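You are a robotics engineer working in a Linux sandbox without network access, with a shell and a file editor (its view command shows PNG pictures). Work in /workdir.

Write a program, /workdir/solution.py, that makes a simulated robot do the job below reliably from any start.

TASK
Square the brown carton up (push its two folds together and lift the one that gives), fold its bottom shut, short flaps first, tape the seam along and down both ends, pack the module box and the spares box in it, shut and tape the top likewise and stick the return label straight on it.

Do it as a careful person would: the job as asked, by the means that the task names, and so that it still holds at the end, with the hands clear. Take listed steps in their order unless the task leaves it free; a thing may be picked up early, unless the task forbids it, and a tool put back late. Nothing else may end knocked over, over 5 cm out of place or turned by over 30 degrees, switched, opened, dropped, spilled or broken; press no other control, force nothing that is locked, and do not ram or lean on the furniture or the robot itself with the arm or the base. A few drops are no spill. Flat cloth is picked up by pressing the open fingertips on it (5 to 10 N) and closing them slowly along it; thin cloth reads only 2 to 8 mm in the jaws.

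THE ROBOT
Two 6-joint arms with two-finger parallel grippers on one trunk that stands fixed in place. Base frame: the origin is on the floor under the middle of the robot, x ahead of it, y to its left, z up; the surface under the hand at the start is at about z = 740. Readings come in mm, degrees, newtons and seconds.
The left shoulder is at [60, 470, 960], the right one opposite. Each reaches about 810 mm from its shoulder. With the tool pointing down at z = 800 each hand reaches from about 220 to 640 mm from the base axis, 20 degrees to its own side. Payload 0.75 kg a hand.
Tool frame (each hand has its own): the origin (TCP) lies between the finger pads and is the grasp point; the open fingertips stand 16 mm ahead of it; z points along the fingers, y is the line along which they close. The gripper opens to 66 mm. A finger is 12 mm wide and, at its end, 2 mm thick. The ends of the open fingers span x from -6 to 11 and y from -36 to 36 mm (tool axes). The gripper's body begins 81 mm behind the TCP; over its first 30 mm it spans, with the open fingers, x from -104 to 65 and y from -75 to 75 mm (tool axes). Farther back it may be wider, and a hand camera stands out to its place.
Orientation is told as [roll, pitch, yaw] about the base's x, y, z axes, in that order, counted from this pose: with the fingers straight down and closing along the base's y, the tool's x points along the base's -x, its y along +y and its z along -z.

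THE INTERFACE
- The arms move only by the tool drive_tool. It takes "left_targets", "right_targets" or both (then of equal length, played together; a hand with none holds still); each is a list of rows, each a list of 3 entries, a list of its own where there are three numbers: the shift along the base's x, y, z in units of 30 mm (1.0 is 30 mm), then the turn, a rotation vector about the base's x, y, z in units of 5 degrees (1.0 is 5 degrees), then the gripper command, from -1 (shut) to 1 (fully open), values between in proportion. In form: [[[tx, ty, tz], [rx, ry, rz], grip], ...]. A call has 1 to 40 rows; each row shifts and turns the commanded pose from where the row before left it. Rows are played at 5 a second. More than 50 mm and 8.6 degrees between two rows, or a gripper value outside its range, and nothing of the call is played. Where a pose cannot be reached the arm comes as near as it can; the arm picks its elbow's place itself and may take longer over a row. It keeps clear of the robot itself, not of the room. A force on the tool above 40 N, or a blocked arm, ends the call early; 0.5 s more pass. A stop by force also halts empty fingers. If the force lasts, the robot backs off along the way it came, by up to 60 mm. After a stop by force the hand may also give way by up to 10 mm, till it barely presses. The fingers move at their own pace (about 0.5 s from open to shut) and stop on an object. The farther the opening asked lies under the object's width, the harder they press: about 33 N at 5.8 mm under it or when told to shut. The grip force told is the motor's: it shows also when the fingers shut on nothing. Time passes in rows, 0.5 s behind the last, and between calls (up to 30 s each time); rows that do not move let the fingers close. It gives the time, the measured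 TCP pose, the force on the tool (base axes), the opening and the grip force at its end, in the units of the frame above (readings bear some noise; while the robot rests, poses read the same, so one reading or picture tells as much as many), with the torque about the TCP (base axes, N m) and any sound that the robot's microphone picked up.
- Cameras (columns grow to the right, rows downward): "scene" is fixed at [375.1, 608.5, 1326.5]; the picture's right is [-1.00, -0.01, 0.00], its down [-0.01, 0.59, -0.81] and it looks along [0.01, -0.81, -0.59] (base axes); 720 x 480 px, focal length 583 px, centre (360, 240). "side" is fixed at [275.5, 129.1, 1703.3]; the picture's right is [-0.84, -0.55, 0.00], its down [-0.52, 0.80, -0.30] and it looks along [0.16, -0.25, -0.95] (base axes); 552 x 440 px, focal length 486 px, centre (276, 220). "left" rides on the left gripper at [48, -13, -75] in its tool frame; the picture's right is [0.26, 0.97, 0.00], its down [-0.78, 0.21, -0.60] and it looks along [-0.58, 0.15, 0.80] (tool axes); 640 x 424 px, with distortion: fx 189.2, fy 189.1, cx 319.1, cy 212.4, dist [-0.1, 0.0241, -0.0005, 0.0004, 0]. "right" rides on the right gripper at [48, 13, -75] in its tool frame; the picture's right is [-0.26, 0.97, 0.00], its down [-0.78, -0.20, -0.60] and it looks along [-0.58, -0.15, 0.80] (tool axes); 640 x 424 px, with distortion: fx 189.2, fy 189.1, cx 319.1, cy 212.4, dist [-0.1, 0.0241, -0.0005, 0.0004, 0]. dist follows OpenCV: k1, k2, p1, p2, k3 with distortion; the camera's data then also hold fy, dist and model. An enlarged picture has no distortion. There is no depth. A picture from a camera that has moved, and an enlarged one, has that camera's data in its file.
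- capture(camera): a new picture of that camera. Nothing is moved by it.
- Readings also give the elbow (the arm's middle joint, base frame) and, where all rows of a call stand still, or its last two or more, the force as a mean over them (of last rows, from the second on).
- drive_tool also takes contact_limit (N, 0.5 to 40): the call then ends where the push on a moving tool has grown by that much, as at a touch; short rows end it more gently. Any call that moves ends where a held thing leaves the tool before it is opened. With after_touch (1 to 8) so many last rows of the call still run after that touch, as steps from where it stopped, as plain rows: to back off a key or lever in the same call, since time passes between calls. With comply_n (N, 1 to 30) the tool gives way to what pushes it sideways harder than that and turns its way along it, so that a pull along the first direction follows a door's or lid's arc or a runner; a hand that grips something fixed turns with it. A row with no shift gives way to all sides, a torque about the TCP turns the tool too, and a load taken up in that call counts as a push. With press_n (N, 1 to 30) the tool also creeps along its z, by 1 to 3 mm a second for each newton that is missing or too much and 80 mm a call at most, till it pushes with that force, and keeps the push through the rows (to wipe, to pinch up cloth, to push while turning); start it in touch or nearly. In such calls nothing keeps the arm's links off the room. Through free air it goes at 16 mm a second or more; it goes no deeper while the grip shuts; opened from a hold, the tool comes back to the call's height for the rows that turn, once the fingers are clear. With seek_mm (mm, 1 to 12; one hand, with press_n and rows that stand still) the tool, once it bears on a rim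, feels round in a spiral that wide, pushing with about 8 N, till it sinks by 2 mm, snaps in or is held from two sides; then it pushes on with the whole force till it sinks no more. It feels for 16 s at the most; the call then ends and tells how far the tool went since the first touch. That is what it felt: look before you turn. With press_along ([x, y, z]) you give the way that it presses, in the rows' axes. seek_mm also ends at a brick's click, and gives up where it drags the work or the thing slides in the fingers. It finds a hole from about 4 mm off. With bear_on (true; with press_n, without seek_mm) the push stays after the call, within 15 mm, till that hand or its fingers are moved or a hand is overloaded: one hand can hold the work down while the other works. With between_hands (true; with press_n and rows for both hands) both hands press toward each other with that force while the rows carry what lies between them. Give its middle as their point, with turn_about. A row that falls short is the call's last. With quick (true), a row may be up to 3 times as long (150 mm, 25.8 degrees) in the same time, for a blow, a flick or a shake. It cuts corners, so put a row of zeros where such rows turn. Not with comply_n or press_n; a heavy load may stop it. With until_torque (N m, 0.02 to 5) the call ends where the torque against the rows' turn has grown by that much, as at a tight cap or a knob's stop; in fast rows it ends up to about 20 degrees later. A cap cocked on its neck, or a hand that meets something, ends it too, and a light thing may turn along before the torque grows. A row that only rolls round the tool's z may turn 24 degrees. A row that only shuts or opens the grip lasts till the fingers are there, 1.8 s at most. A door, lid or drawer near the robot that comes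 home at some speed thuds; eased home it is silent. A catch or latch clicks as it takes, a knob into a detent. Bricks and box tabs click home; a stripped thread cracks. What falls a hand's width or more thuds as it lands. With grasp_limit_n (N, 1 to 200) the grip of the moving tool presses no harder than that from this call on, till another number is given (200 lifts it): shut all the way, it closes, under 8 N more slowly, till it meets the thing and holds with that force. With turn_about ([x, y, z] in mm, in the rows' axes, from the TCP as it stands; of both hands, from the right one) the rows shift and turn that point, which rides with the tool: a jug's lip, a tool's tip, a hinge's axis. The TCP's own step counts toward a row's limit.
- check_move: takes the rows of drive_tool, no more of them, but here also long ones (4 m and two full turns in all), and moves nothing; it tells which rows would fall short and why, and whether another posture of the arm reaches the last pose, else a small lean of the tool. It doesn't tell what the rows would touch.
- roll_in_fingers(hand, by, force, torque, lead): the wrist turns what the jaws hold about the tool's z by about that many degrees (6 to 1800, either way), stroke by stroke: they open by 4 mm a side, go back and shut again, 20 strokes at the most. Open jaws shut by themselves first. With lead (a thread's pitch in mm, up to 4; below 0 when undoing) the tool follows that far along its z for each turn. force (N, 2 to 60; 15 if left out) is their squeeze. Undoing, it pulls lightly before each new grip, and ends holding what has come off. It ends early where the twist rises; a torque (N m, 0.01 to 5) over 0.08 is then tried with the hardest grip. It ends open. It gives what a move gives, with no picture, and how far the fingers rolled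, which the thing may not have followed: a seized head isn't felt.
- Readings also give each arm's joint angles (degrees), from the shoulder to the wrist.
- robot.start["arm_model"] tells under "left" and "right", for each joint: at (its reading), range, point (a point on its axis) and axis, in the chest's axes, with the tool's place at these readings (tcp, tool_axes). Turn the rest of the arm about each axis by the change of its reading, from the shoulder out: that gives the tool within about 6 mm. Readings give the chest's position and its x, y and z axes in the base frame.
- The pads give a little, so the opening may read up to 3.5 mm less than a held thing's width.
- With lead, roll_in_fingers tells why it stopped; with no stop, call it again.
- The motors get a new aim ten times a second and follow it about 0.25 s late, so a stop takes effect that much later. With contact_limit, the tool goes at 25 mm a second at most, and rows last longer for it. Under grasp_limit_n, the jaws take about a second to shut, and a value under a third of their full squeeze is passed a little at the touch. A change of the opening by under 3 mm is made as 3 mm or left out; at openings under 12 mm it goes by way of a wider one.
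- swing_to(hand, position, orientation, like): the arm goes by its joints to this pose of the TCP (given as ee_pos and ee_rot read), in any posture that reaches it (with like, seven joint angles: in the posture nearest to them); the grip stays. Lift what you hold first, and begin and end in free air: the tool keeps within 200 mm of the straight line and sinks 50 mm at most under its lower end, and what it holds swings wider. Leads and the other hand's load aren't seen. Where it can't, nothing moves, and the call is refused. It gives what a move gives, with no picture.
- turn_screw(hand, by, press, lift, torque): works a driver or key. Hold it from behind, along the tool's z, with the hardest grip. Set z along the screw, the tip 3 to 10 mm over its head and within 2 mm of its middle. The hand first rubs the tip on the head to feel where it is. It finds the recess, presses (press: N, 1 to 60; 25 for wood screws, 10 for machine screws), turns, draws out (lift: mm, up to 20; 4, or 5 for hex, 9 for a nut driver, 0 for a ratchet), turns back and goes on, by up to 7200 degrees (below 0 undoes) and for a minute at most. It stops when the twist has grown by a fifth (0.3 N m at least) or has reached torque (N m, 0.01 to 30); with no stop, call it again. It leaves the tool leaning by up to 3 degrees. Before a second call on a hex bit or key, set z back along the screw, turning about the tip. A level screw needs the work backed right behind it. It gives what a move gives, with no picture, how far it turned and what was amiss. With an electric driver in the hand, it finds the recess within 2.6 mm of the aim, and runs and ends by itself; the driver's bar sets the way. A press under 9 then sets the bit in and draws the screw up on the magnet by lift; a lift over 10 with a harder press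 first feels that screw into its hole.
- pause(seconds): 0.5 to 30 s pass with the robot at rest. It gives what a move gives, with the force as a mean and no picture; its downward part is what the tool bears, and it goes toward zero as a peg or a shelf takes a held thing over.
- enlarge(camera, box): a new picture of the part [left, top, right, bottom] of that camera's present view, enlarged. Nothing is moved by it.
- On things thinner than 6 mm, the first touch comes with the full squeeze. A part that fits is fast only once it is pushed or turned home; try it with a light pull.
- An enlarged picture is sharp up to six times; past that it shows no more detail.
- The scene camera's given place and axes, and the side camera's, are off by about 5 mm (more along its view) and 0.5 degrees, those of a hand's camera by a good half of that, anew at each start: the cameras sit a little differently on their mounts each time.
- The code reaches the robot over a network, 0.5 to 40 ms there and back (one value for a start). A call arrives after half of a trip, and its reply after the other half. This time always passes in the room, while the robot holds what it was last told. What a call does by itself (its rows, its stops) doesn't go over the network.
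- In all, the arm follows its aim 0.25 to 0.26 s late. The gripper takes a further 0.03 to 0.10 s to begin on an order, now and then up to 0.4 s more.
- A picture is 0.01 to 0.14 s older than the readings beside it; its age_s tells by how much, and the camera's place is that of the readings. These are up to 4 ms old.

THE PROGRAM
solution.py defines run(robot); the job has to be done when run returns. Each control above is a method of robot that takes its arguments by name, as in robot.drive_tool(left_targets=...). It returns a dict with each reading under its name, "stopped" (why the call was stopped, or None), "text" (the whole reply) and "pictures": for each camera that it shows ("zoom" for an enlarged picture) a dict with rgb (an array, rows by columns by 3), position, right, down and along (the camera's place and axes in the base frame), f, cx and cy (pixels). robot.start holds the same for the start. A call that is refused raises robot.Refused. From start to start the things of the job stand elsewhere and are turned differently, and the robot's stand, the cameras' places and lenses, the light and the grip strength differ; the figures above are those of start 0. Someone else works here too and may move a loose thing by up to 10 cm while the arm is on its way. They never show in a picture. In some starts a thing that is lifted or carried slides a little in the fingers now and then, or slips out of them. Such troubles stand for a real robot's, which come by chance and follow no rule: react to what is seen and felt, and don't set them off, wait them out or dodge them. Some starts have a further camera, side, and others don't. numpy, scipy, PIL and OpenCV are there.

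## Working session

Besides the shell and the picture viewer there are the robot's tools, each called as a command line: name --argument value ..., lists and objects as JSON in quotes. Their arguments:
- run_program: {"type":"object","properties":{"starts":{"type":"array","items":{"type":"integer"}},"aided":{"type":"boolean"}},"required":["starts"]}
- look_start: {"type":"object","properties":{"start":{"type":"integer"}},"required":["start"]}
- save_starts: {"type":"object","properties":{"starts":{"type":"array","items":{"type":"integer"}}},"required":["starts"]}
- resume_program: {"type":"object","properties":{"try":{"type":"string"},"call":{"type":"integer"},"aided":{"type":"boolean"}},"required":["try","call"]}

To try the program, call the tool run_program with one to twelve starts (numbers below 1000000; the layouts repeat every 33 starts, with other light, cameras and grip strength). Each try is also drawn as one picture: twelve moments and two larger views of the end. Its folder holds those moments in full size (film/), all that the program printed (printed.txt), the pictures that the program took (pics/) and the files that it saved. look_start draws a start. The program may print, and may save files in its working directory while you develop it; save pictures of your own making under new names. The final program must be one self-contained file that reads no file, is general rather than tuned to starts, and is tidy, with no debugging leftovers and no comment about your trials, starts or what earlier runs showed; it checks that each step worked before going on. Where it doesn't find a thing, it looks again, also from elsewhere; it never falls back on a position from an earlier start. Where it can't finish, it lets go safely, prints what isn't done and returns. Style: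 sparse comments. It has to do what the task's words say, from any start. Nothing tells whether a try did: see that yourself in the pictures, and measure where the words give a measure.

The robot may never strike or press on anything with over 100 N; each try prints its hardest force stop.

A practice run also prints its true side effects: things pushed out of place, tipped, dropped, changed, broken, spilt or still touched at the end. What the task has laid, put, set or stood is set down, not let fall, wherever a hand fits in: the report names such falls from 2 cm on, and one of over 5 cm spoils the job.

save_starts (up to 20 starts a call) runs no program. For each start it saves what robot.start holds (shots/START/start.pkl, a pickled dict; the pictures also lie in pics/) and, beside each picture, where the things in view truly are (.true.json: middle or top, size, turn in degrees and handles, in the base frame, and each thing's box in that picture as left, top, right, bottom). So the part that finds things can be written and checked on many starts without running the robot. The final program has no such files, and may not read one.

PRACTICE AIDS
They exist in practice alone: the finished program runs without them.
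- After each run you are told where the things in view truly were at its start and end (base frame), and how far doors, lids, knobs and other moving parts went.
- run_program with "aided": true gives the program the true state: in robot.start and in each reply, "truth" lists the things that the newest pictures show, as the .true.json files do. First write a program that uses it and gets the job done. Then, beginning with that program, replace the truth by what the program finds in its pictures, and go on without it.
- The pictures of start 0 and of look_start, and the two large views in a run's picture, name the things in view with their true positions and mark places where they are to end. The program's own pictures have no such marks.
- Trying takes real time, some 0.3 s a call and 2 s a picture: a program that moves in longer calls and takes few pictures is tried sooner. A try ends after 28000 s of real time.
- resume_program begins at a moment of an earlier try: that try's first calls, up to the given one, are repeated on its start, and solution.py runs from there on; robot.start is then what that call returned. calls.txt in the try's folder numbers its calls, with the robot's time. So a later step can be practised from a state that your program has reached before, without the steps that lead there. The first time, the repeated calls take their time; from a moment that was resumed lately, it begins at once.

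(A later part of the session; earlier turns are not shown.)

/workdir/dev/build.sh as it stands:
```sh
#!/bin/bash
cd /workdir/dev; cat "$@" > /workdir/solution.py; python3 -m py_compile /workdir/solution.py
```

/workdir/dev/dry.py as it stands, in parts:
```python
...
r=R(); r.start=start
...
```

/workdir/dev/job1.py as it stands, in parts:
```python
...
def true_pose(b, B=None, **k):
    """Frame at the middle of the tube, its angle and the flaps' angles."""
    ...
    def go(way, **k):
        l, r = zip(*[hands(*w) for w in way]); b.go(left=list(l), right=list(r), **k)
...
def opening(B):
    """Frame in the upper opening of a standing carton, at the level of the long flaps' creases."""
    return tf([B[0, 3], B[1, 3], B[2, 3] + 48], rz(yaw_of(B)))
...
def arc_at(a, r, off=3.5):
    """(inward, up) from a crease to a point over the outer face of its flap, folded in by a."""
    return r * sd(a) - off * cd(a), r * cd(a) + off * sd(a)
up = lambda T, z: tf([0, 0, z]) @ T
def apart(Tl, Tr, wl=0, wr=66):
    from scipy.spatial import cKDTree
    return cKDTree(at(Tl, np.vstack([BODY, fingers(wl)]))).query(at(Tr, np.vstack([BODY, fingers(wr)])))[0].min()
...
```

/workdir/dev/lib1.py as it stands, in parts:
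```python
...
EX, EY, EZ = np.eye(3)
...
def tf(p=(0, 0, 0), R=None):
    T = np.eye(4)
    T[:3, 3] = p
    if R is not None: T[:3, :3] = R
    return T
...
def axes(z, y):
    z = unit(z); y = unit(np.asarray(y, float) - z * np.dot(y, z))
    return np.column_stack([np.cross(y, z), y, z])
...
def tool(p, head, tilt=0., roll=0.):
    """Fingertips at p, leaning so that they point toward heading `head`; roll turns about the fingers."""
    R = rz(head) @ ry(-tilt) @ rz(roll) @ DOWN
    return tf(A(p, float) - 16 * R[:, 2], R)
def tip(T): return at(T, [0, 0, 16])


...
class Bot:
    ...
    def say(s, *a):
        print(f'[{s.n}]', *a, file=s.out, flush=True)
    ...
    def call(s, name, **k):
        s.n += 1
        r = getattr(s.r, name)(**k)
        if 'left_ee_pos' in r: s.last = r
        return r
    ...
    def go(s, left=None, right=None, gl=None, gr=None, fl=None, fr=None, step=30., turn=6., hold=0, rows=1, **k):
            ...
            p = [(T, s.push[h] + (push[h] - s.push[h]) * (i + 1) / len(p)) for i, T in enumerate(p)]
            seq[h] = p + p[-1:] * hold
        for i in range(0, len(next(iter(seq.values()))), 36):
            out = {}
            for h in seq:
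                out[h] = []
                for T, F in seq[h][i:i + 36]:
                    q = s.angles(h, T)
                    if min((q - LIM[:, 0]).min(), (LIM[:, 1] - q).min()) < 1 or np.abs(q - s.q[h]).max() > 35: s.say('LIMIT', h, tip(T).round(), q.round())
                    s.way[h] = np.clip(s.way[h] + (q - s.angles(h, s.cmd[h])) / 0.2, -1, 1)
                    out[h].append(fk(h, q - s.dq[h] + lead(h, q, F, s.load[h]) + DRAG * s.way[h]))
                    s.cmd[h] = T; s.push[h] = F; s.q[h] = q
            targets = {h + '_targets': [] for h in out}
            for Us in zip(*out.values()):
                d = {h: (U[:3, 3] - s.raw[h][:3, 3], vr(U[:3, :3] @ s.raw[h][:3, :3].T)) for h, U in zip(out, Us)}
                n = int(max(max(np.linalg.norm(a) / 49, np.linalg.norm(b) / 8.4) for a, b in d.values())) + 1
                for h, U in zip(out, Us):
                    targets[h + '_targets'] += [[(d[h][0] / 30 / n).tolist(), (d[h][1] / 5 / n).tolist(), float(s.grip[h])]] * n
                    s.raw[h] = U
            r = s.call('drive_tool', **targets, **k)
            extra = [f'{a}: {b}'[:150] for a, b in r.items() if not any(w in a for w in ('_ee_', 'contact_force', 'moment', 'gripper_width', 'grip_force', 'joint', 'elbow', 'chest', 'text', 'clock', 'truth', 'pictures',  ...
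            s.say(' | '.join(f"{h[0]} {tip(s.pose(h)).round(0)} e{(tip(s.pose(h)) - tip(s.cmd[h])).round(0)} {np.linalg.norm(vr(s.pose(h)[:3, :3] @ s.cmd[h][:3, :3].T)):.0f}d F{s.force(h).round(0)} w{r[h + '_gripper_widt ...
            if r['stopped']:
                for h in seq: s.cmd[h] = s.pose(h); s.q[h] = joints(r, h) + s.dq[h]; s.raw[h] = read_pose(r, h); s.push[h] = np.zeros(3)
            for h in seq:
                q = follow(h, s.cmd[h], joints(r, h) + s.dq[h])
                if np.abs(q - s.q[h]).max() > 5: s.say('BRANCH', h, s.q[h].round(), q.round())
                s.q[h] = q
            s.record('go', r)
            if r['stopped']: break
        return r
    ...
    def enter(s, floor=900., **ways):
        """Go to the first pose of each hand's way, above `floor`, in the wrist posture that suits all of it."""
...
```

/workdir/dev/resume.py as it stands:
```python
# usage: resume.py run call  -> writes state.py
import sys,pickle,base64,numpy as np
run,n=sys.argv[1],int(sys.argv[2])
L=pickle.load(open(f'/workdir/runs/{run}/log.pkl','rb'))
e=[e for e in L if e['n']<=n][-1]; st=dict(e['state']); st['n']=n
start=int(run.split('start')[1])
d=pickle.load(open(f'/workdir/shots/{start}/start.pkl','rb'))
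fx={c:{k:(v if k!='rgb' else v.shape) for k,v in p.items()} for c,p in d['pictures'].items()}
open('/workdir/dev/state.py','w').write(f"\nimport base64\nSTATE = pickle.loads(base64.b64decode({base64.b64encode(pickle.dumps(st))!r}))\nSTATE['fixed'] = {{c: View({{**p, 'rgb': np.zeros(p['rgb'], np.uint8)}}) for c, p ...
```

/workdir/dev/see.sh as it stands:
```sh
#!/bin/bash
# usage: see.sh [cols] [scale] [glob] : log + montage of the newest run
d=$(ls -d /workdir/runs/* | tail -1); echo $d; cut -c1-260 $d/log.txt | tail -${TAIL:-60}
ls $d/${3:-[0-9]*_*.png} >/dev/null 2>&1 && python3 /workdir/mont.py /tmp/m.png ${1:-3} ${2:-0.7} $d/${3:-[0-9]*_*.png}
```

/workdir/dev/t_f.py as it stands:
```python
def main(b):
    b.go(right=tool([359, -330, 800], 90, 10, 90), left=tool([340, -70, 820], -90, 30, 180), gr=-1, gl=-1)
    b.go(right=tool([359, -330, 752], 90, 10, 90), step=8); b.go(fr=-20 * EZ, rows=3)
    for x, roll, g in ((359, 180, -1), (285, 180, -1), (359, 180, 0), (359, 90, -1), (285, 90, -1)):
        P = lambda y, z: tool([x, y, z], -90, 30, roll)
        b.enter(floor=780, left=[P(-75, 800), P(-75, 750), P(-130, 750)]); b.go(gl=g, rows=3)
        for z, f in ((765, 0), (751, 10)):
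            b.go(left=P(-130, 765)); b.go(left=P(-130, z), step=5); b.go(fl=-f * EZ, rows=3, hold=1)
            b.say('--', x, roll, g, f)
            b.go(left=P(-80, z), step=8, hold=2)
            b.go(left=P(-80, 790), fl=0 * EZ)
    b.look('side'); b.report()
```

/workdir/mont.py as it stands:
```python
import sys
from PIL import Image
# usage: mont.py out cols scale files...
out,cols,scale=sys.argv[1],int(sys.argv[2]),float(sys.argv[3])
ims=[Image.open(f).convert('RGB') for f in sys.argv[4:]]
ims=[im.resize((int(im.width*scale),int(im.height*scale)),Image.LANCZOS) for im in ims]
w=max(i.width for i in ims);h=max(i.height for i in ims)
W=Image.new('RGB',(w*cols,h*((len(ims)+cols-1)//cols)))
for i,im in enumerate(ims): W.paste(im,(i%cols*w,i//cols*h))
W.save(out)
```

```bash
cd /workdir/dev; python3 - <<'E'
s=open('lib1.py').read()
s=s.replace("> 35: s.say('LIMIT', h, tip(T).round(), q.round())","> 35: raise ValueError(f'LIMIT {h} {tip(T).round()} {s.q[h].round()} {q.round()}')")
s=s.replace("            if r['stopped']:\n                for h in seq:","            if r['stopped'] or 'out of reach' in r.get('text', ''):\n                for h in seq:")
open('lib1.py','w').write(s)
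s=open('t_f.py').read()
s=s.replace("b.go(right=tool([359, -330, 800], 90, 10, 90), left=tool([340, -70, 820], -90, 30, 180), gr=-1, gl=-1)\n    b.go(right=tool([359, -330, 752], 90, 10, 90), step=8)","b.enter(right=[tool([359, -270, 800], 0, 0, 0)], floor=780)\n    b.go(right=tool([359, -270, 752], 0, 0, 0), step=8, gr=-1)").replace('-130','-110').replace('-80,','-70,').replace('-75,','-70,').replace('-90, 30, roll','-90, 35, roll')
open('t_f.py','w').write(s)
E
./build.sh lib1.py geo.py job1.py t_f.py; python3 dry.py 28
```

```text
[0] swing right 45 [ 34.  18. 117.   0.  45.  34.]
[3] swing left 13 [  54.   45.   76. -144.  -35.  -61.]
[16] swing left 20 [  62.   38.   89. -142.  -26.  -59.]
[28] swing left 13 [  54.   45.   76. -144.  -35.  -61.]
[40] swing left 13 [  54.   45.   76. -144.  -35. -151.]
[52] swing left 20 [62. 38. 89. 38. 26. 31.]
dry ok
```

run_program --starts '[28]' --aided true

```text
start 28: the program crashed; ended at 95 s after 54 calls; force stops 1, the hardest at 45 N; side effects: none; picture: runs/051_start28/film.png
truly, at the start (base frame, mm): brown carton middle [359.0, -160.0, 742.0], turned -90.0 degrees; module box middle [288.0, 29.0, 755.0], turned 1.0 degrees; brown carton inside top [317.0, -160.0, 813.0], turned -90.0 degrees; spares box middle [296.0, 159.0, 756.0], turned -97.0 degrees; return label middle [446.0, 105.0, 815.0], turned -68.0 degrees; label feeder middle [477.0, 117.0, 777.0], turned -68.0 degrees; brown carton back wall middle [358.0, -300.0, 751.0], turned to 178.0 degrees (shut 90.0, open 0.0); brown carton left wall middle [359.0, -130.0, 748.0], turned to 2.0 degrees (shut 90.0, open 0.0); brown carton back bottom flap middle [274.0, -300.0, 751.0], turned to 0.0 degrees (shut 90.0, open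 0.0); brown carton back top flap middle [442.0, -301.0, 751.0], turned to 0.0 degrees (shut 90.0, open 0.0); brown carton right wall middle [358.0, -330.0, 744.0], turned to 2.0 degrees (shut 90.0, open 0.0); brown carton front bottom flap middle [275.0, -160.0, 742.0], turned to 0.0 degrees (shut 90.0, open 0.0); brown carton left bottom flap middle [279.0, -130.0, 748.0], turned to 0.0 degrees (shut 90.0, open 0.0); power socket middle [325.0, 310.0, 749.0], turned 3.0 degrees; guide pin middle [390.0, 310.0, 753.0], turned -87.0 degrees; brown carton front top flap middle [443.0, -161.0, 742.0], turned to 0.0 degrees (shut 90.0, open 0.0)
truly, at the end (base frame, mm): brown carton middle [346.0, -58.0, 742.0], turned -93.0 degrees; module box middle [285.0, 71.0, 755.0], turned -1.0 degrees; brown carton inside top [304.0, -56.0, 813.0], turned -93.0 degrees; spares box middle [296.0, 159.0, 756.0], turned -97.0 degrees; return label middle [446.0, 105.0, 815.0], turned -68.0 degrees; brown carton right wall middle [336.0, -228.0, 744.0], turned to 2.0 degrees (shut 90.0, open 0.0); brown carton right top flap middle [416.0, -233.0, 744.0], turned to 0.0 degrees (shut 90.0, open 0.0); brown carton back wall middle [338.0, -198.0, 751.0], turned to 178.0 degrees (shut 90.0, open 0.0); brown carton back top flap middle [421.0, -203.0, 751.0], turned to 0.0 degrees (shut 90.0, open 0.0); brown carton right bottom flap middle [256.0, -223.0, 744.0], turned to 0.0 degrees (shut 90.0, open 0.0); brown carton front top flap middle [430.0, -63.0, 742.0], turned to 0.0 degrees (shut 90.0, open 0.0); brown carton left top flap middle [428.0, -33.0, 748.0], turned to 0.0 degrees (shut 90.0, open 0.0); brown carton back bottom flap middle [254.0, -193.0, 751.0], turned to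 0.0 degrees (shut 90.0, open 0.0); brown carton left wall middle [348.0, -28.0, 748.0], turned to 2.0 degrees (shut 90.0, open 0.0); brown carton left bottom flap middle [268.0, -23.0, 748.0], turned to 0.3 degrees (shut 90.0, open 0.0); brown carton front bottom flap middle [262.0, -53.0, 742.0], turned to 0.1 degrees (shut 90.0, open 0.0)
truly, parts that move: brown carton back wall turns from 90 (shut) to 0 (open) degrees: 178 at the start, 178 to 178 on the way, 178 at the end; brown carton left wall turns from 90 (shut) to 0 (open) degrees: 2 at the start, 2 to 2 on the way, 2 at the end; brown carton back bottom flap turns from 90 (shut) to 0 (open) degrees: 0 at the start, 0 to 0 on the way, 0 at the end; brown carton back top flap turns from 90 (shut) to 0 (open) degrees: 0 at the start, 0 to 0 on the way, 0 at the end; brown carton right wall turns from 90 (shut) to 0 (open) degrees: 2 at the start, 2 to 2 on the way, 2 at the end; brown carton front bottom flap turns from 90 (shut) to 0 (open) degrees: 0 at the start, 0 to 0.1 on the way, 0.1 at the end; brown carton left bottom flap turns from 90 (shut) to 0 (open) degrees: 0 at the start, 0 to 0.4 on the way, 0.3 at the end; brown carton front top flap turns from 90 (shut) to 0 (open) degrees: 0 at the start, 0 to 0 on the way, 0 at the end
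Traceback (most recent call last):
  File "solution.py", line 261, in run
    try: main(b)
         ~~~~^^^
  File "solution.py", line 479, in main
    b.enter(floor=780, left=[P(-70, 800), P(-70, 750), P(-110, 750)]); b.go(gl=g, rows=3)
    ~~~~~~~^^^^^^^^^^^^^^^^^^^^^^^^^^^^^^^^^^^^^^^^^^^^^^^^^^^^^^^^^^
  File "solution.py", line 243, in enter
    s.go(**paths)
    ~~~~^^^^^^^^^
  File "solution.py", line 206, in go
    if min((q - LIM[:, 0]).min(), (LIM[:, 1] - q).min()) < 1 or np.abs(q - s.q[h]).max() > 35: raise ValueError(f'LIMIT {h} {tip(T).round()} {s.q[h].round()} {q.round()}')
                                                                                               ^^^^^^^^^^^^^^^^^^^^^^^^^^^^^^^^^^^^^^^^^^^^^^^^^^^^^^^^^^^^^^^^^^^^^^^^^^^^
ValueError: LIMIT left [376. -68. 813.] [ 59.  42.  83. -59.   3. -28.] [ 60.  40.  86.  -3.  13. -11.]
```

```bash
cd /workdir/dev; TAIL=200 ./see.sh | grep -B1 -A1 -e "--" -e TRUE | grep -v '^--$' | cut -c1-150
```

```text
[9] l [ 358 -114 774] e[-1 -4 9] 1d F[-8 11 3] w0.0
[9] -- 359 180 -1 0
[10] l [356 -69 763] e[-3 1 -2] 1d F[ 9 -13 -6] w0.0
[14] l [ 355 -109 750] e[-4 1 -1] 2d F[-4 6 1] w0.0 stopped: stopped in row 4 (right hand): the force on the tool passed its limit at 45 N (the readin
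[14] -- 359 180 -1 10
[15] l [361 -73 754] e[ 2 -3 3] 1d F[ 10 -12 -9] w0.0
[21] l [ 288 -115 781] e[ 3 -5 16] 2d F[-5 10 2] w0.0
[21] -- 285 180 -1 0
[22] l [287 -73 772] e[ 2 -3 7] 1d F[ 7 -12 -7] w0.0
[26] l [ 284 -110 751] e[-1 0 0] 1d F[ 2 -2 3] w0.0
[26] -- 285 180 -1 10
[27] l [282 -69 749] e[-3 1 -2] 1d F[ 5 -10 -2] w0.0
[33] l [ 362 -118 782] e[ 3 -8 17] 2d F[-8 11 3] w33.0
[33] -- 359 180 0 0
[34] l [362 -74 770] e[ 3 -4 5] 1d F[ 10 -13 -7] w33.0
[38] l [ 356 -112 751] e[-3 -2 -0] 1d F[-2 1 4] w33.0
[38] -- 359 180 0 10
[39] l [352 -74 750] e[-7 -4 -1] 1d F[ 6 -12  0] w33.0
[45] l [ 361 -118 781] e[ 2 -8 16] 2d F[-8 12 4] w0.0
[45] -- 359 90 -1 0
[46] l [362 -73 769] e[ 3 -3 4] 2d F[ 10 -13 -7] w0.0
[50] l [ 356 -111 751] e[-3 -1 0] 3d F[-6 6 5] w0.0
[50] -- 359 90 -1 10
[51] l [351 -73 751] e[-8 -3 -0] 3d F[ 8 -12  1] w0.0
```

```bash
cd /workdir/dev; cat > t_c.py <<'E'
def main(b):
    B, a, f = true_pose(b); U = opening(B)
    def R(a, r=55):
        i, z = arc_at(a, r); return U @ tf([101.75 - i - 33, 30, z - 4 + 16], axes(-EZ, -EX))
    def L(a):
        i, z = arc_at(a, 55); return U @ tool([-101.75 + i - 2, 0, z - 4], 0, 35, 90)
    b.go(gl=-1, gr=1); b.enter(floor=U[2, 3] + 82, left=[up(L(-15), 70), L(-15), L(100)], right=[up(R(-12), 50), R(-12)])
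    b.go(left=L(-15), right=R(-12)); true_pose(b)
    for a in range(0, 50, 8):
        b.go(left=L(a), right=R(a), step=10); true_pose(b, size=180)
E
./build.sh lib1.py state.py geo.py job1.py t_c.py;  python3 dry.py 044_start28 49
```

```text
[51] swing left 34 [45. 19. 75. 27. 63. 37.]
[51] swing right 36 [39. 19. 71.  0. 90. 40.]
dry ok
```

resume_program --try "044_start28" --call 49 --aided true

```text
start 28: the program ran to its end; ended at 90 s after 19 calls; force stops 0; side effects: rc carton left bottom is still touched; rc carton right bottom is still touched; picture: runs/052_start28/film.png
truly, at the start (base frame, mm): brown carton middle [359.0, -160.0, 742.0], turned -90.0 degrees; module box middle [288.0, 29.0, 755.0], turned 1.0 degrees; brown carton inside top [317.0, -160.0, 813.0], turned -90.0 degrees; spares box middle [296.0, 159.0, 756.0], turned -97.0 degrees; return label middle [446.0, 105.0, 815.0], turned -68.0 degrees; label feeder middle [477.0, 117.0, 777.0], turned -68.0 degrees; brown carton back wall middle [358.0, -300.0, 751.0], turned to 178.0 degrees (shut 90.0, open 0.0); brown carton left wall middle [359.0, -130.0, 748.0], turned to 2.0 degrees (shut 90.0, open 0.0); brown carton back bottom flap middle [274.0, -300.0, 751.0], turned to 0.0 degrees (shut 90.0, open 0.0); brown carton back top flap middle [442.0, -301.0, 751.0], turned to 0.0 degrees (shut 90.0, open 0.0); brown carton right wall middle [358.0, -330.0, 744.0], turned to 2.0 degrees (shut 90.0, open 0.0); brown carton front bottom flap middle [275.0, -160.0, 742.0], turned to 0.0 degrees (shut 90.0, open 0.0); brown carton left bottom flap middle [279.0, -130.0, 748.0], turned to 0.0 degrees (shut 90.0, open 0.0); power socket middle [325.0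, 310.0, 749.0], turned 3.0 degrees; guide pin middle [390.0, 310.0, 753.0], turned -87.0 degrees; brown carton front top flap middle [443.0, -161.0, 742.0], turned to 0.0 degrees (shut 90.0, open 0.0)
truly, at the end (base frame, mm): brown carton middle [312.0, -97.0, 859.0], turned -89.0 degrees; module box middle [283.0, 40.0, 755.0], turned 1.0 degrees; brown carton inside top [384.0, -96.0, 901.0], turned -89.0 degrees; spares box middle [296.0, 159.0, 756.0], turned -97.0 degrees; return label middle [446.0, 105.0, 815.0], turned -68.0 degrees; brown carton left bottom flap middle [382.0, -16.0, 932.0], turned to 35.3 degrees (shut 90.0, open 0.0); brown carton back bottom flap middle [456.0, -97.0, 943.0], turned to 0.0 degrees (shut 90.0, open 0.0); brown carton right bottom flap middle [387.0, -177.0, 931.0], turned to 39.0 degrees (shut 90.0, open 0.0); brown carton left wall middle [382.0, 5.0, 859.0], turned to 88.5 degrees (shut 90.0, open 0.0); brown carton front bottom flap middle [312.0, -97.0, 943.0], turned to 0.0 degrees (shut 90.0, open 0.0); brown carton back wall middle [456.0, -97.0, 859.0], turned to 91.5 degrees (shut 90.0, open 0.0); brown carton right wall middle [387.0, -199.0, 859.0], turned to 88.5 degrees (shut 90.0, open 0.0); brown carton left top flap middle [382.0, 5.0, 779.0], turned to 0.2 degrees (shut 90.0, open 0.0); brown carton back top flap middle [456.0, -97.0, 775.0], turned to -0.2 degrees (shut 90.0, open 0.0); brown carton right top flap middle [386.0, -199.0, 779.0], turned to -0.0 degrees (shut 90.0, open 0.0); brown carton front top flap middle [313.0, -97.0, 775.0], turned to 0.7 degrees (shut 90.0, open 0.0)
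truly, parts that move: brown carton back wall turns from 90 (shut) to 0 (open) degrees: 178 at the start, 91.5 to 178 on the way, 91.5 at the end; brown carton left wall turns from 90 (shut) to 0 (open) degrees: 2 at the start, 2 to 88.5 on the way, 88.5 at the end; brown carton back bottom flap turns from 90 (shut) to 0 (open) degrees: 0 at the start, 0 to 0 on the way, 0 at the end; brown carton back top flap turns from 90 (shut) to 0 (open) degrees: 0 at the start, -0.2 to 0.5 on the way, -0.2 at the end; brown carton right wall turns from 90 (shut) to 0 (open) degrees: 2 at the start, 2 to 88.5 on the way, 88.5 at the end; brown carton front bottom flap turns from 90 (shut) to 0 (open) degrees: 0 at the start, 0 to 0 on the way, 0 at the end; brown carton left bottom flap turns from 90 (shut) to 0 (open) degrees: 0 at the start, 0 to 35.3 on the way, 35.3 at the end; brown carton front top flap turns from 90 (shut) to 0 (open) degrees: 0 at the start, 0 to 0.7 on the way, 0.7 at the end
```

```bash
cd /workdir/dev; ./see.sh 3 0.7 | tail -24 | cut -c1-130
```

```text
[53] l [380 24 955] e[-1 0 -0] 1d F[-0 -0 5] w0.0 | r [ 411 -178 959] e[-1 3 2] 1d F[0 1 4] w66.0
[54] TRUE C[310 -89 859] y-90 t90 bb=0 bt=0 fb=0 lb=0 lt=0 lw=83 rb=-0 rt=-0 rw=83
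[54] B [382. -98. 859.] X [-0. -1.  0.] Y [ 0. -0. -1.] 83.2 res 0.8
[55] l [382 11 960] e[-0 1 2] 0d F[-7 9 -1] w0.0 | r [ 413 -169 959] e[1 1 1] 1d F[-9 -8 -4] w66.0
[56] TRUE C[310 -88 859] y-90 t90 bb=0 bt=0 fb=0 ft=0 lb=0 lt=0 lw=84 rb=1 rt=-0 rw=84
[56] B [382. -96. 859.] X [ 0. -1.  0.] Y [ 0. -0. -1.] 83.9 res 0.5
[57] l [385  6 959] e[3 4 1] 0d F[-9 11 -2] w0.0 | r [ 414 -164 959] e[ 3 -2 2] 1d F[-10 -11 -4] w66.0
[58] TRUE C[311 -90 859] y-90 t90 bb=0 bt=0 fb=0 ft=0 lb=5 lt=0 lw=85 rb=4 rt=-0 rw=85
[58] B [383. -95. 859.] X [ 0.01 -1.    0.  ] Y [-0. -0. -1.] 85.2 res 0.5
[59] l [386  0 958] e[5 6 2] 1d F[-8 12 -0] w0.0 | r [ 417 -158 958] e[ 6 -4 2] 1d F[-10 -12 -3] w66.0
[60] TRUE C[312 -94 859] y-89 t90 bb=0 bt=0 fb=0 ft=0 lb=9 lt=0 lw=87 rb=9 rt=-0 rw=87
[60] B [384. -96. 859.] X [ 0.02 -1.    0.  ] Y [ 0. -0. -1.] 87.4 res 0.5
[61] l [388 -5 957] e[6 8 3] 1d F[-8 13 -0] w0.0 | r [ 419 -154 958] e[ 7 -7 3] 2d F[ -9 -13 -2] w66.0
[62] TRUE C[313 -97 859] y-89 t90 bb=0 bt=0 fb=0 ft=0 lb=13 lt=0 lw=88 rb=14 rt=-0 rw=88
[62] B [385. -97. 859.] X [ 0.02 -1.    0.  ] Y [ 0. -0. -1.] 88.4 res 0.5
[63] l [391 -11 954] e[9 9 2] 1d F[-8 14 0] w0.0 | r [ 419 -148 956] e[ 7 -8 4] 2d F[ -8 -13 -0] w66.0
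[64] TRUE C[313 -97 859] y-89 t90 bb=0 bt=0 fb=0 ft=0 lb=20 lt=0 lw=88 rb=21 rt=-0 rw=88
[64] B [385. -97. 859.] X [ 0.02 -1.    0.  ] Y [ 0. -0. -1.] 88.5 res 0.6
[65] l [393 -17 951] e[11 9 3] 1d F[-8 13 1] w0.0 | r [ 418 -141 953] e[ 7 -8 5] 2d F[-5 -9 2] w66.0
[66] TRUE C[313 -97 859] y-89 t90 bb=0 bt=-0 fb=0 ft=1 lb=27 lt=0 lw=88 rb=29 rt=-0 rw=88
[66] B [384. -97. 859.] X [ 0.03 -1.    0.  ] Y [-0. -0. -1.] 88.5 res 0.6
[67] l [393 -24 947] e[11 8 4] 1d F[-7 12 2] w0.0 | r [ 418 -133 948] e[ 7 -5 6] 1d F[ -7 -11  2] w66.0
[68] TRUE C[312 -97 859] y-89 t90 bb=0 bt=-0 fb=0 ft=1 lb=35 lt=0 lw=88 rb=39 rt=-0 rw=88
[68] B [384. -97. 859.] X [ 0.02 -1.   -0.  ] Y [-0.  0. -1.] 88.5 res 0.8
```

```bash
cd /workdir/runs; for r in 045 046; do echo $r; grep -v "\] B " ${r}_start28/log.txt | cut -c1-150 | tail -32; done
```

```text
045
[50] TRUE C[310 -89 859] y-90 t90 bb=0 bt=0 fb=0 lb=0 lw=83 rb=-0 rt=-0 rw=83
[51] l [329 202 980] e[-1 2 -0] 0d F[ 3 -2 -2] w0.0 | r [ 453 -101 1009] e[2 2 2] 1d F[-10 -10 -5] w0.0
[51] swing left 34 [46. 22. 73. 24. 63. 39.]
[51] swing right 41 [ 24.  -0. 104.  32.  66.  13.]
[52] l [ 380  22 1009] e[-1 1 0] 0d F[-3 4 2] w0.0 | r [ 382 -212 1008] e[ 1 3 -1] 1d F[10 5 2] w0.0
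[53] l [382 21 949] e[-0 1 1] 0d F[ 1 -0 5] w0.0 | r [ 380 -212 949] e[-1 3 0] 1d F[0 1 4] w0.0
[54] l [382 19 948] e[ 0 -1 -0] 1d F[-8 8 -0] w0.0 | r [ 381 -215 945] e[-1 -0 -3] 0d F[-5 -2 0] w0.0
[55] l [382 20 946] e[-0 0 -3] 0d F[ 7 -7 1] w0.0 | r [ 383 -215 949] e[1 0 0] 0d F[ 1 2 -6] w0.0
[56] l [382 20 947] e[ 0 -0 -2] 0d F[ 0 0 -5] w0.0 | r [ 384 -215 949] e[2 0 1] 0d F[10 4 0] w0.0
[57] l [395 -17 942] e[13 10 3] 1d F[-8 16 0] w0.0 | r [ 390 -177 944] e[ 8 -9 4] 2d F[ -7 -10  2] w0.0
[58] TRUE C[314 -90 859] y-90 t90 bb=-1 bt=2 fb=-1 ft=0 lb=30 lt=0 lw=83 rb=34 rt=-0 rw=83
[59] l [392 -37 914] e[10 7 8] 2d F[-1 5 5] w0.0 | r [ 386 -154 915] e[ 5 -2 8] 1d F[ 2 -2 10] w0.0
[60] TRUE C[311 -92 859] y-90 t90 bb=-2 bt=0 fb=-2 ft=2 lb=77 lt=0 lw=87 rb=80 rt=-0 rw=87
[61] l [385 -35 892] e[ 3 -1 7] 1d F[ 6 -8 5] w0.0 | r [ 382 -156 893] e[0 5 8] 1d F[2 4 6] w0.0
[62] TRUE C[306 -92 859] y-90 t90 bb=-2 bt=-1 fb=-2 ft=6 lb=108 lt=0 lw=87 rb=109 rt=-0 rw=87
[63] l [379 -29 882] e[-2 -8 10] 2d F[ 10 -15  4] w0.0 | r [ 380 -162 884] e[-2 12 12] 2d F[ 3 6 14] w0.0
[64] TRUE C[304 -93 859] y-89 t90 bb=-2 bt=-1 fb=-2 ft=6 lb=123 lt=0 lw=87 rb=123 rt=-0 rw=87
[65] l [382 -22 935] e[ 0 2 -7] 1d F[ 10 -13 -2] w0.0 | r [ 386 -170 944] e[5 1 2] 1d F[10 6 -2] w0.0
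[66] TRUE C[306 -93 859] y-89 t90 bb=-2 bt=1 fb=-2 ft=1 lb=65 lt=0 lw=87 rb=65 rt=-0 rw=87
046
[67] TRUE C[306 -93 859] y-89 t90 bb=-2 bt=1 fb=-2 ft=1 lb=65 lt=0 lw=87 rb=65 rt=-0 rw=87
[68] l [ 384  76 1018] e[ 2 0 -4] 1d F[ 9 -9 1] w0.0
[69] r [ 384 -201 1012] e[2 0 0] 0d F[ 0 1 -6] w0.0
[69] swing right 39 [ 52.   0.  98.  17.  63. 136.]
[70] r [ 282 -98 1027] e[ 2 -1 3] 1d F[-4 -7 -3] w0.0
[71] r [281 -96 967] e[1 1 4] 1d F[1 1 4] w0.0
[72] r [311 -97 973] e[-0 -0 4] 1d F[-7 -7 -3] w0.0
[73] TRUE C[318 -93 859] y-88 t90 bb=-2 bt=1 fb=-0 ft=1 lb=65 lt=0 lw=87 rb=65 rt=-0 rw=87
[74] r [328 -96 970] e[0 0 5] 1d F[-8 -7 -1] w0.0
[75] TRUE C[335 -91 859] y-89 t90 bb=-2 bt=1 fb=0 ft=0 lb=65 lt=0 lw=87 rb=65 rt=-0 rw=87
[76] r [346 -96 958] e[0 0 4] 1d F[-7 -7 -1] w0.0
[77] TRUE C[359 -89 859] y-87 t90 bb=-1 bt=1 fb=1 ft=-0 lb=65 lt=0 lw=87 rb=65 rt=-0 rw=87
[78] r [363 -95 937] e[0 0 5] 1d F[-8 -7 -0] w0.0
[79] TRUE C[383 -93 859] y-83 t90 bb=-1 bt=1 fb=1 ft=-0 lb=65 lt=0 lw=87 rb=65 rt=-0 rw=87
[80] r [282 -98 965] e[ 2 -1 1] 1d F[8 8 0] w0.0
[81] r [ 281 -98 1024] e[ 1 -1 -0] 1d F[ 0 1 -5] w0.0
[82] TRUE C[383 -93 859] y-83 t90 bb=-1 fb=1 ft=-0 lb=65 lt=0 lw=87 rb=65 rt=-0 rw=87
```

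```bash
cd /workdir/dev; cat > t_c.py <<'E'
def main(b):
    B, a, f = true_pose(b); U = opening(B); ey = U[:3, 1]
    def F(a):
        i, z = arc_at(a, 58); return U @ tf([0, 71.75 - i - 33, z + 16], axes(-EZ, -EY))
    def N(a):
        i, z = arc_at(a, 58); return U @ tool([0, -71.75 + i - 2, z], 90, 55, 90)
    b.go(left=up(b.cmd['left'], 80), right=up(b.cmd['right'], 80), gl=-1, gr=1)
    b.enter(floor=U[2, 3] + 82, left=[up(N(-20), 50), N(-20), N(60)]); b.enter(floor=U[2, 3] + 82, right=[up(F(-15), 50), F(-15), F(60)])
    b.say('HIT', [round(apart(N(a), F(a))) for a in (0, 20, 40, 60)])
    b.go(left=N(-15), right=F(-15)); true_pose(b)
    b.go(left=N(5), right=F(5), step=10); true_pose(b, size=180)
    for a, f in ((10, 3), (15, 6), (20, 9), (25, 12), (30, 12), (40, 12)):
        b.go(left=N(a), right=F(a), fl=f * ey, fr=-f * ey, rows=3, hold=1); true_pose(b, size=180)
E
python3 resume.py 045_start28 66; ./build.sh lib1.py state.py geo.py job1.py t_c.py;  python3 dry.py 045_start28 66
```

```text
[68] swing left 14 [ 86.  52.  30. 125. -91.  -8.]
[70] swing right 17 [ 45.  41.  34.   0. 105. -46.]
[71] HIT [76, 39, 6, 1]
dry ok
```

```bash
cd /workdir/dev; sed -i 's/, (40, 12))/)/' t_c.py; ./build.sh lib1.py state.py geo.py job1.py t_c.py
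```

```text
(no output)
```

resume_program --try "045_start28" --call 66 --aided true

```text
start 28: the program ran to its end; ended at 121 s after 19 calls; force stops 0; side effects: rc carton back bottom is still touched; rc carton front bottom is still touched; picture: runs/053_start28/film.png
truly, at the start (base frame, mm): brown carton middle [359.0, -160.0, 742.0], turned -90.0 degrees; module box middle [288.0, 29.0, 755.0], turned 1.0 degrees; brown carton inside top [317.0, -160.0, 813.0], turned -90.0 degrees; spares box middle [296.0, 159.0, 756.0], turned -97.0 degrees; return label middle [446.0, 105.0, 815.0], turned -68.0 degrees; label feeder middle [477.0, 117.0, 777.0], turned -68.0 degrees; brown carton back wall middle [358.0, -300.0, 751.0], turned to 178.0 degrees (shut 90.0, open 0.0); brown carton left wall middle [359.0, -130.0, 748.0], turned to 2.0 degrees (shut 90.0, open 0.0); brown carton back bottom flap middle [274.0, -300.0, 751.0], turned to 0.0 degrees (shut 90.0, open 0.0); brown carton back top flap middle [442.0, -301.0, 751.0], turned to 0.0 degrees (shut 90.0, open 0.0); brown carton right wall middle [358.0, -330.0, 744.0], turned to 2.0 degrees (shut 90.0, open 0.0); brown carton front bottom flap middle [275.0, -160.0, 742.0], turned to 0.0 degrees (shut 90.0, open 0.0); brown carton left bottom flap middle [279.0, -130.0, 748.0], turned to 0.0 degrees (shut 90.0, open 0.0); power socket middle [325.0, 310.0, 749.0], turned 3.0 degrees; guide pin middle [390.0, 310.0, 753.0], turned -87.0 degrees; brown carton front top flap middle [443.0, -161.0, 742.0], turned to 0.0 degrees (shut 90.0, open 0.0)
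truly, at the end (base frame, mm): brown carton middle [297.0, -107.0, 859.0], turned -90.0 degrees; module box middle [283.0, 40.0, 755.0], turned 1.0 degrees; brown carton inside top [369.0, -107.0, 902.0], turned -90.0 degrees; spares box middle [296.0, 159.0, 756.0], turned -97.0 degrees; return label middle [446.0, 105.0, 815.0], turned -68.0 degrees; brown carton front bottom flap middle [300.0, -107.0, 943.0], turned to 4.9 degrees (shut 90.0, open 0.0); brown carton back bottom flap middle [437.0, -109.0, 944.0], turned to 4.8 degrees (shut 90.0, open 0.0); brown carton left bottom flap middle [369.0, -38.0, 919.0], turned to 65.4 degrees (shut 90.0, open 0.0); brown carton right bottom flap middle [368.0, -177.0, 919.0], turned to 65.2 degrees (shut 90.0, open 0.0); brown carton back wall middle [441.0, -109.0, 860.0], turned to 90.7 degrees (shut 90.0, open 0.0); brown carton left wall middle [370.0, -6.0, 859.0], turned to 89.3 degrees (shut 90.0, open 0.0); brown carton right wall middle [369.0, -210.0, 859.0], turned to 89.3 degrees (shut 90.0, open 0.0); brown carton front top flap middle [299.0, -107.0, 775.0], turned to 1.3 degrees (shut 90.0, open 0.0); brown carton back top flap middle [441.0, -109.0, 776.0], turned to 0.3 degrees (shut 90.0, open 0.0); brown carton left top flap middle [370.0, -6.0, 780.0], turned to 0.0 degrees (shut 90.0, open 0.0); brown carton right top flap middle [369.0, -210.0, 780.0], turned to -0.0 degrees (shut 90.0, open 0.0)
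truly, parts that move: brown carton back wall turns from 90 (shut) to 0 (open) degrees: 178 at the start, 90.1 to 178 on the way, 90.7 at the end; brown carton left wall turns from 90 (shut) to 0 (open) degrees: 2 at the start, 2 to 89.9 on the way, 89.3 at the end; brown carton back bottom flap turns from 90 (shut) to 0 (open) degrees: 0 at the start, -1.5 to 7 on the way, 4.8 at the end; brown carton back top flap turns from 90 (shut) to 0 (open) degrees: 0 at the start, 0 to 0.9 on the way, 0.3 at the end; brown carton right wall turns from 90 (shut) to 0 (open) degrees: 2 at the start, 2 to 89.9 on the way, 89.3 at the end; brown carton front bottom flap turns from 90 (shut) to 0 (open) degrees: 0 at the start, -1.5 to 7 on the way, 4.9 at the end; brown carton left bottom flap turns from 90 (shut) to 0 (open) degrees: 0 at the start, 0 to 65.6 on the way, 65.4 at the end; brown carton front top flap turns from 90 (shut) to 0 (open) degrees: 0 at the start, 0 to 1.4 on the way, 1.3 at the end
```

```bash
cd /workdir/dev; ./see.sh 3 0.7 | grep -v "\] B "| tail -16 | cut -c1-150
```

```text
[71] r [ 437 -93 1018] e[2 1 5] 1d F[-14 -15 -8] w66.0
[71] HIT [76, 39, 6, 1]
[72] l [284 -99 958] e[-1 -2 -5] 0d F[ 0 -16  1] w0.0 | r [437 -94 959] e[ 2 0 -3] 1d F[18 16 3] w66.0
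[73] TRUE C[306 -93 859] y-89 t90 bb=-2 bt=1 fb=-2 ft=1 lb=65 lt=0 lw=87 rb=65 rt=-0 rw=87
[74] l [302 -98 967] e[-3 -1 2] 0d F[-3 19 -2] w0.0 | r [418 -96 963] e[ 4 -1 -2] 1d F[16 16 3] w66.0
[75] TRUE C[306 -93 859] y-89 t90 bb=-0 bt=1 fb=-0 ft=1 lb=65 lt=0 lw=87 rb=65 rt=-0 rw=87
[76] l [306 -99 967] e[-4 -2 3] 0d F[-5 14 0] w0.0 | r [412 -96 963] e[ 2 -1 -2] 1d F[17 15 3] w66.0
[77] TRUE C[304 -97 859] y-90 t90 bb=5 bt=1 fb=5 ft=1 lb=65 lt=0 lw=89 rb=65 rt=-0 rw=89
[78] l [ 306 -101 968] e[-9 -5 4] 1d F[-11 18 -0] w0.0 | r [408 -98 962] e[ 3 -3 -1] 1d F[21 15 3] w66.0
[79] TRUE C[ 302 -101  859] y-90 t90 bb=7 bt=1 fb=7 ft=1 lb=66 lt=0 lw=90 rb=65 rt=-0 rw=90
[80] l [ 304 -104 969] e[-16 -8  6] 2d F[-15 20  0] w0.0 | r [ 406 -101 962] e[ 6 -6 -0] 1d F[23 10 -2] w66.0
[81] TRUE C[ 300 -104  859] y-90 t90 bb=7 bt=1 fb=7 ft=1 lb=66 lt=0 lw=90 rb=65 rt=-0 rw=90
[82] l [ 303 -107 968] e[-22 -11  7] 2d F[-18 12  2] w0.0 | r [ 404 -103 962] e[ 9 -8 1] 1d F[28 12 2] w66.0
[83] TRUE C[ 299 -105  859] y-90 t90 bb=7 bt=0 fb=7 ft=1 lb=66 lt=0 lw=90 rb=65 rt=-0 rw=90
[84] l [ 298 -111 966] e[-32 -15  7] 3d F[ 1 -14  1] w0.0 | r [ 404 -106 963] e[ 14 -11  4] 1d F[ -9 -10 -4] w66.0 stopped: stopped in row 3 (left han
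[85] TRUE C[ 297 -107  859] y-90 t90 bb=5 bt=0 fb=5 ft=1 lb=65 lt=0 lw=89 rb=65 rt=-0 rw=89
```

```bash
cd /workdir/dev; cat > t_c.py <<'E'
def main(b):
    B, a, f = true_pose(b); U = opening(B); ey = U[:3, 1]
    def R(z, x=62): return U @ tool([x, 0, z], 180, 0, 180)
    b.go(left=up(b.cmd['left'], 80), right=up(b.cmd['right'], 80), gl=-1, gr=-1)
    b.go(left=tf([0, 120, 0]) @ b.cmd['left'])
    b.enter(floor=U[2, 3] + 82, right=[R(90), R(-40)]); b.go(right=R(-15), step=12); true_pose(b)
    b.call('pause', seconds=20); b.go(right=R(50)); true_pose(b)
    for z in (-25, -35, -45, -55):
        b.go(right=R(z, 68), step=8, hold=1); true_pose(b)
    b.go(right=R(50)); true_pose(b)
    b.call('pause', seconds=20); true_pose(b)
E
./build.sh lib1.py state.py geo.py job1.py t_c.py;  python3 dry.py 045_start28 66
```

```text
[69] swing right 39 [ 44.  17.  76.   0.  87. 134.]
dry ok
```

resume_program --try "045_start28" --call 66 --aided true

```text
start 28: the program ran to its end; ended at 158 s after 21 calls; force stops 2, the hardest at 46 N; side effects: none; picture: runs/054_start28/film.png
truly, at the start (base frame, mm): brown carton middle [359.0, -160.0, 742.0], turned -90.0 degrees; module box middle [288.0, 29.0, 755.0], turned 1.0 degrees; brown carton inside top [317.0, -160.0, 813.0], turned -90.0 degrees; spares box middle [296.0, 159.0, 756.0], turned -97.0 degrees; return label middle [446.0, 105.0, 815.0], turned -68.0 degrees; label feeder middle [477.0, 117.0, 777.0], turned -68.0 degrees; brown carton back wall middle [358.0, -300.0, 751.0], turned to 178.0 degrees (shut 90.0, open 0.0); brown carton left wall middle [359.0, -130.0, 748.0], turned to 2.0 degrees (shut 90.0, open 0.0); brown carton back bottom flap middle [274.0, -300.0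, 751.0], turned to 0.0 degrees (shut 90.0, open 0.0); brown carton back top flap middle [442.0, -301.0, 751.0], turned to 0.0 degrees (shut 90.0, open 0.0); brown carton right wall middle [358.0, -330.0, 744.0], turned to 2.0 degrees (shut 90.0, open 0.0); brown carton front bottom flap middle [275.0, -160.0, 742.0], turned to 0.0 degrees (shut 90.0, open 0.0); brown carton left bottom flap middle [279.0, -130.0, 748.0], turned to 0.0 degrees (shut 90.0, open 0.0); power socket middle [325.0, 310.0, 749.0], turned 3.0 degrees; guide pin middle [390.0, 310.0, 753.0], turned -87.0 degrees; brown carton front top flap middle [443.0, -161.0, 742.0], turned to 0.0 degrees (shut 90.0, open 0.0)
truly, at the end (base frame, mm): brown carton middle [308.0, -96.0, 859.0], turned -90.0 degrees; module box middle [283.0, 40.0, 755.0], turned 1.0 degrees; brown carton inside top [380.0, -96.0, 901.0], turned -90.0 degrees; spares box middle [296.0, 159.0, 756.0], turned -97.0 degrees; return label middle [446.0, 105.0, 815.0], turned -68.0 degrees; brown carton right bottom flap middle [382.0, -169.0, 918.0], turned to 65.3 degrees (shut 90.0, open 0.0); brown carton back bottom flap middle [453.0, -102.0, 943.0], turned to -1.4 degrees (shut 90.0, open 0.0); brown carton front bottom flap middle [309.0, -96.0, 943.0], turned to 0.6 degrees (shut 90.0, open 0.0); brown carton right wall middle [381.0, -201.0, 859.0], turned to 87.2 degrees (shut 90.0, open 0.0); brown carton left bottom flap middle [378.0, -30.0, 918.0], turned to 65.2 degrees (shut 90.0, open 0.0); brown carton back wall middle [452.0, -102.0, 859.0], turned to 92.8 degrees (shut 90.0, open 0.0); brown carton left wall middle [380.0, 3.0, 859.0], turned to 87.2 degrees (shut 90.0, open 0.0); brown carton right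 top flap middle [380.0, -201.0, 779.0], turned to -0.0 degrees (shut 90.0, open 0.0); brown carton back top flap middle [451.0, -102.0, 775.0], turned to 1.6 degrees (shut 90.0, open 0.0); brown carton front top flap middle [308.0, -96.0, 775.0], turned to -0.3 degrees (shut 90.0, open 0.0); brown carton left top flap middle [380.0, 3.0, 779.0], turned to 0.0 degrees (shut 90.0, open 0.0)
truly, parts that move: brown carton back wall turns from 90 (shut) to 0 (open) degrees: 178 at the start, 92.8 to 178 on the way, 92.8 at the end; brown carton left wall turns from 90 (shut) to 0 (open) degrees: 2 at the start, 2 to 87.2 on the way, 87.2 at the end; brown carton back bottom flap turns from 90 (shut) to 0 (open) degrees: 0 at the start, -1.5 to 0 on the way, -1.4 at the end; brown carton back top flap turns from 90 (shut) to 0 (open) degrees: 0 at the start, 0 to 2.8 on the way, 1.6 at the end; brown carton right wall turns from 90 (shut) to 0 (open) degrees: 2 at the start, 2 to 87.2 on the way, 87.2 at the end; brown carton front bottom flap turns from 90 (shut) to 0 (open) degrees: 0 at the start, -1.5 to 0.6 on the way, 0.6 at the end; brown carton left bottom flap turns from 90 (shut) to 0 (open) degrees: 0 at the start, 0 to 65.3 on the way, 65.2 at the end; brown carton front top flap turns from 90 (shut) to 0 (open) degrees: 0 at the start, -1 to 1.4 on the way, -0.3 at the end
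```

```bash
cd /workdir/dev; ./see.sh 3 0.7 | grep -v "\] B "| tail -16 | cut -c1-150
```

```text
[70] r [ 382 -158 1001] e[ 3 -0 4] 1d F[-9 -9 -4] w0.0
[71] r [ 381 -156 899] e[2 1 7] 1d F[1 1 7] w0.0
[72] TRUE C[307 -94 859] y-89 t90 bb=-2 bt=1 fb=-2 ft=1 lb=65 lt=0 lw=87 rb=101 rt=-0 rw=87
[74] r [ 380 -158 955] e[ 2 -1 -2] 1d F[ 1 1 -6] w0.0
[75] TRUE C[306 -95 859] y-90 t90 bb=-2 bt=1 fb=-1 ft=1 lb=65 lt=0 lw=87 rb=65 rt=-0 rw=87
[76] r [ 382 -163 891] e[3 1 9] 1d F[ 1 2 10] w0.0
[77] TRUE C[308 -96 859] y-90 t90 bb=-2 bt=2 fb=-1 ft=0 lb=65 lt=0 lw=87 rb=114 rt=-0 rw=87
[78] r [ 384 -161 892] e[ 6 3 20] 1d F[ 4 4 26] w0.0
[79] TRUE C[308 -96 859] y-90 t90 bb=-2 bt=2 fb=-1 ft=-0 lb=65 lt=0 lw=87 rb=112 rt=-0 rw=87
[80] r [ 387 -159 893] e[ 8 4 31] 3d F[-2 -1 1] w0.0 stopped: stopped in row 3 (right hand): the force on the tool passed its limit at 41 N (the readi
[81] TRUE C[309 -96 859] y-90 t90 bb=-2 bt=2 fb=0 ft=-1 lb=65 lt=0 lw=87 rb=110 rt=-0 rw=87
[82] r [ 390 -157 895] e[11 7 43] 4d F[-1 -1 2] w0.0 stopped: stopped in row 7 (right hand): the force on the tool passed its limit at 46 N (the readi
[83] TRUE C[309 -96 859] y-90 t90 bb=-2 bt=3 fb=1 ft=-1 lb=65 lt=0 lw=87 rb=106 rt=-0 rw=87
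[84] r [ 380 -156 961] e[1 2 4] 1d F[ 1 -0 -5] w0.0
[85] TRUE C[308 -96 859] y-90 t90 bb=-1 bt=2 fb=1 ft=-0 lb=65 lt=0 lw=87 rb=65 rt=-0 rw=87
[87] TRUE C[308 -96 859] y-90 t90 bb=-1 bt=2 fb=1 ft=-0 lb=65 lt=0 lw=87 rb=65 rt=-0 rw=87
```

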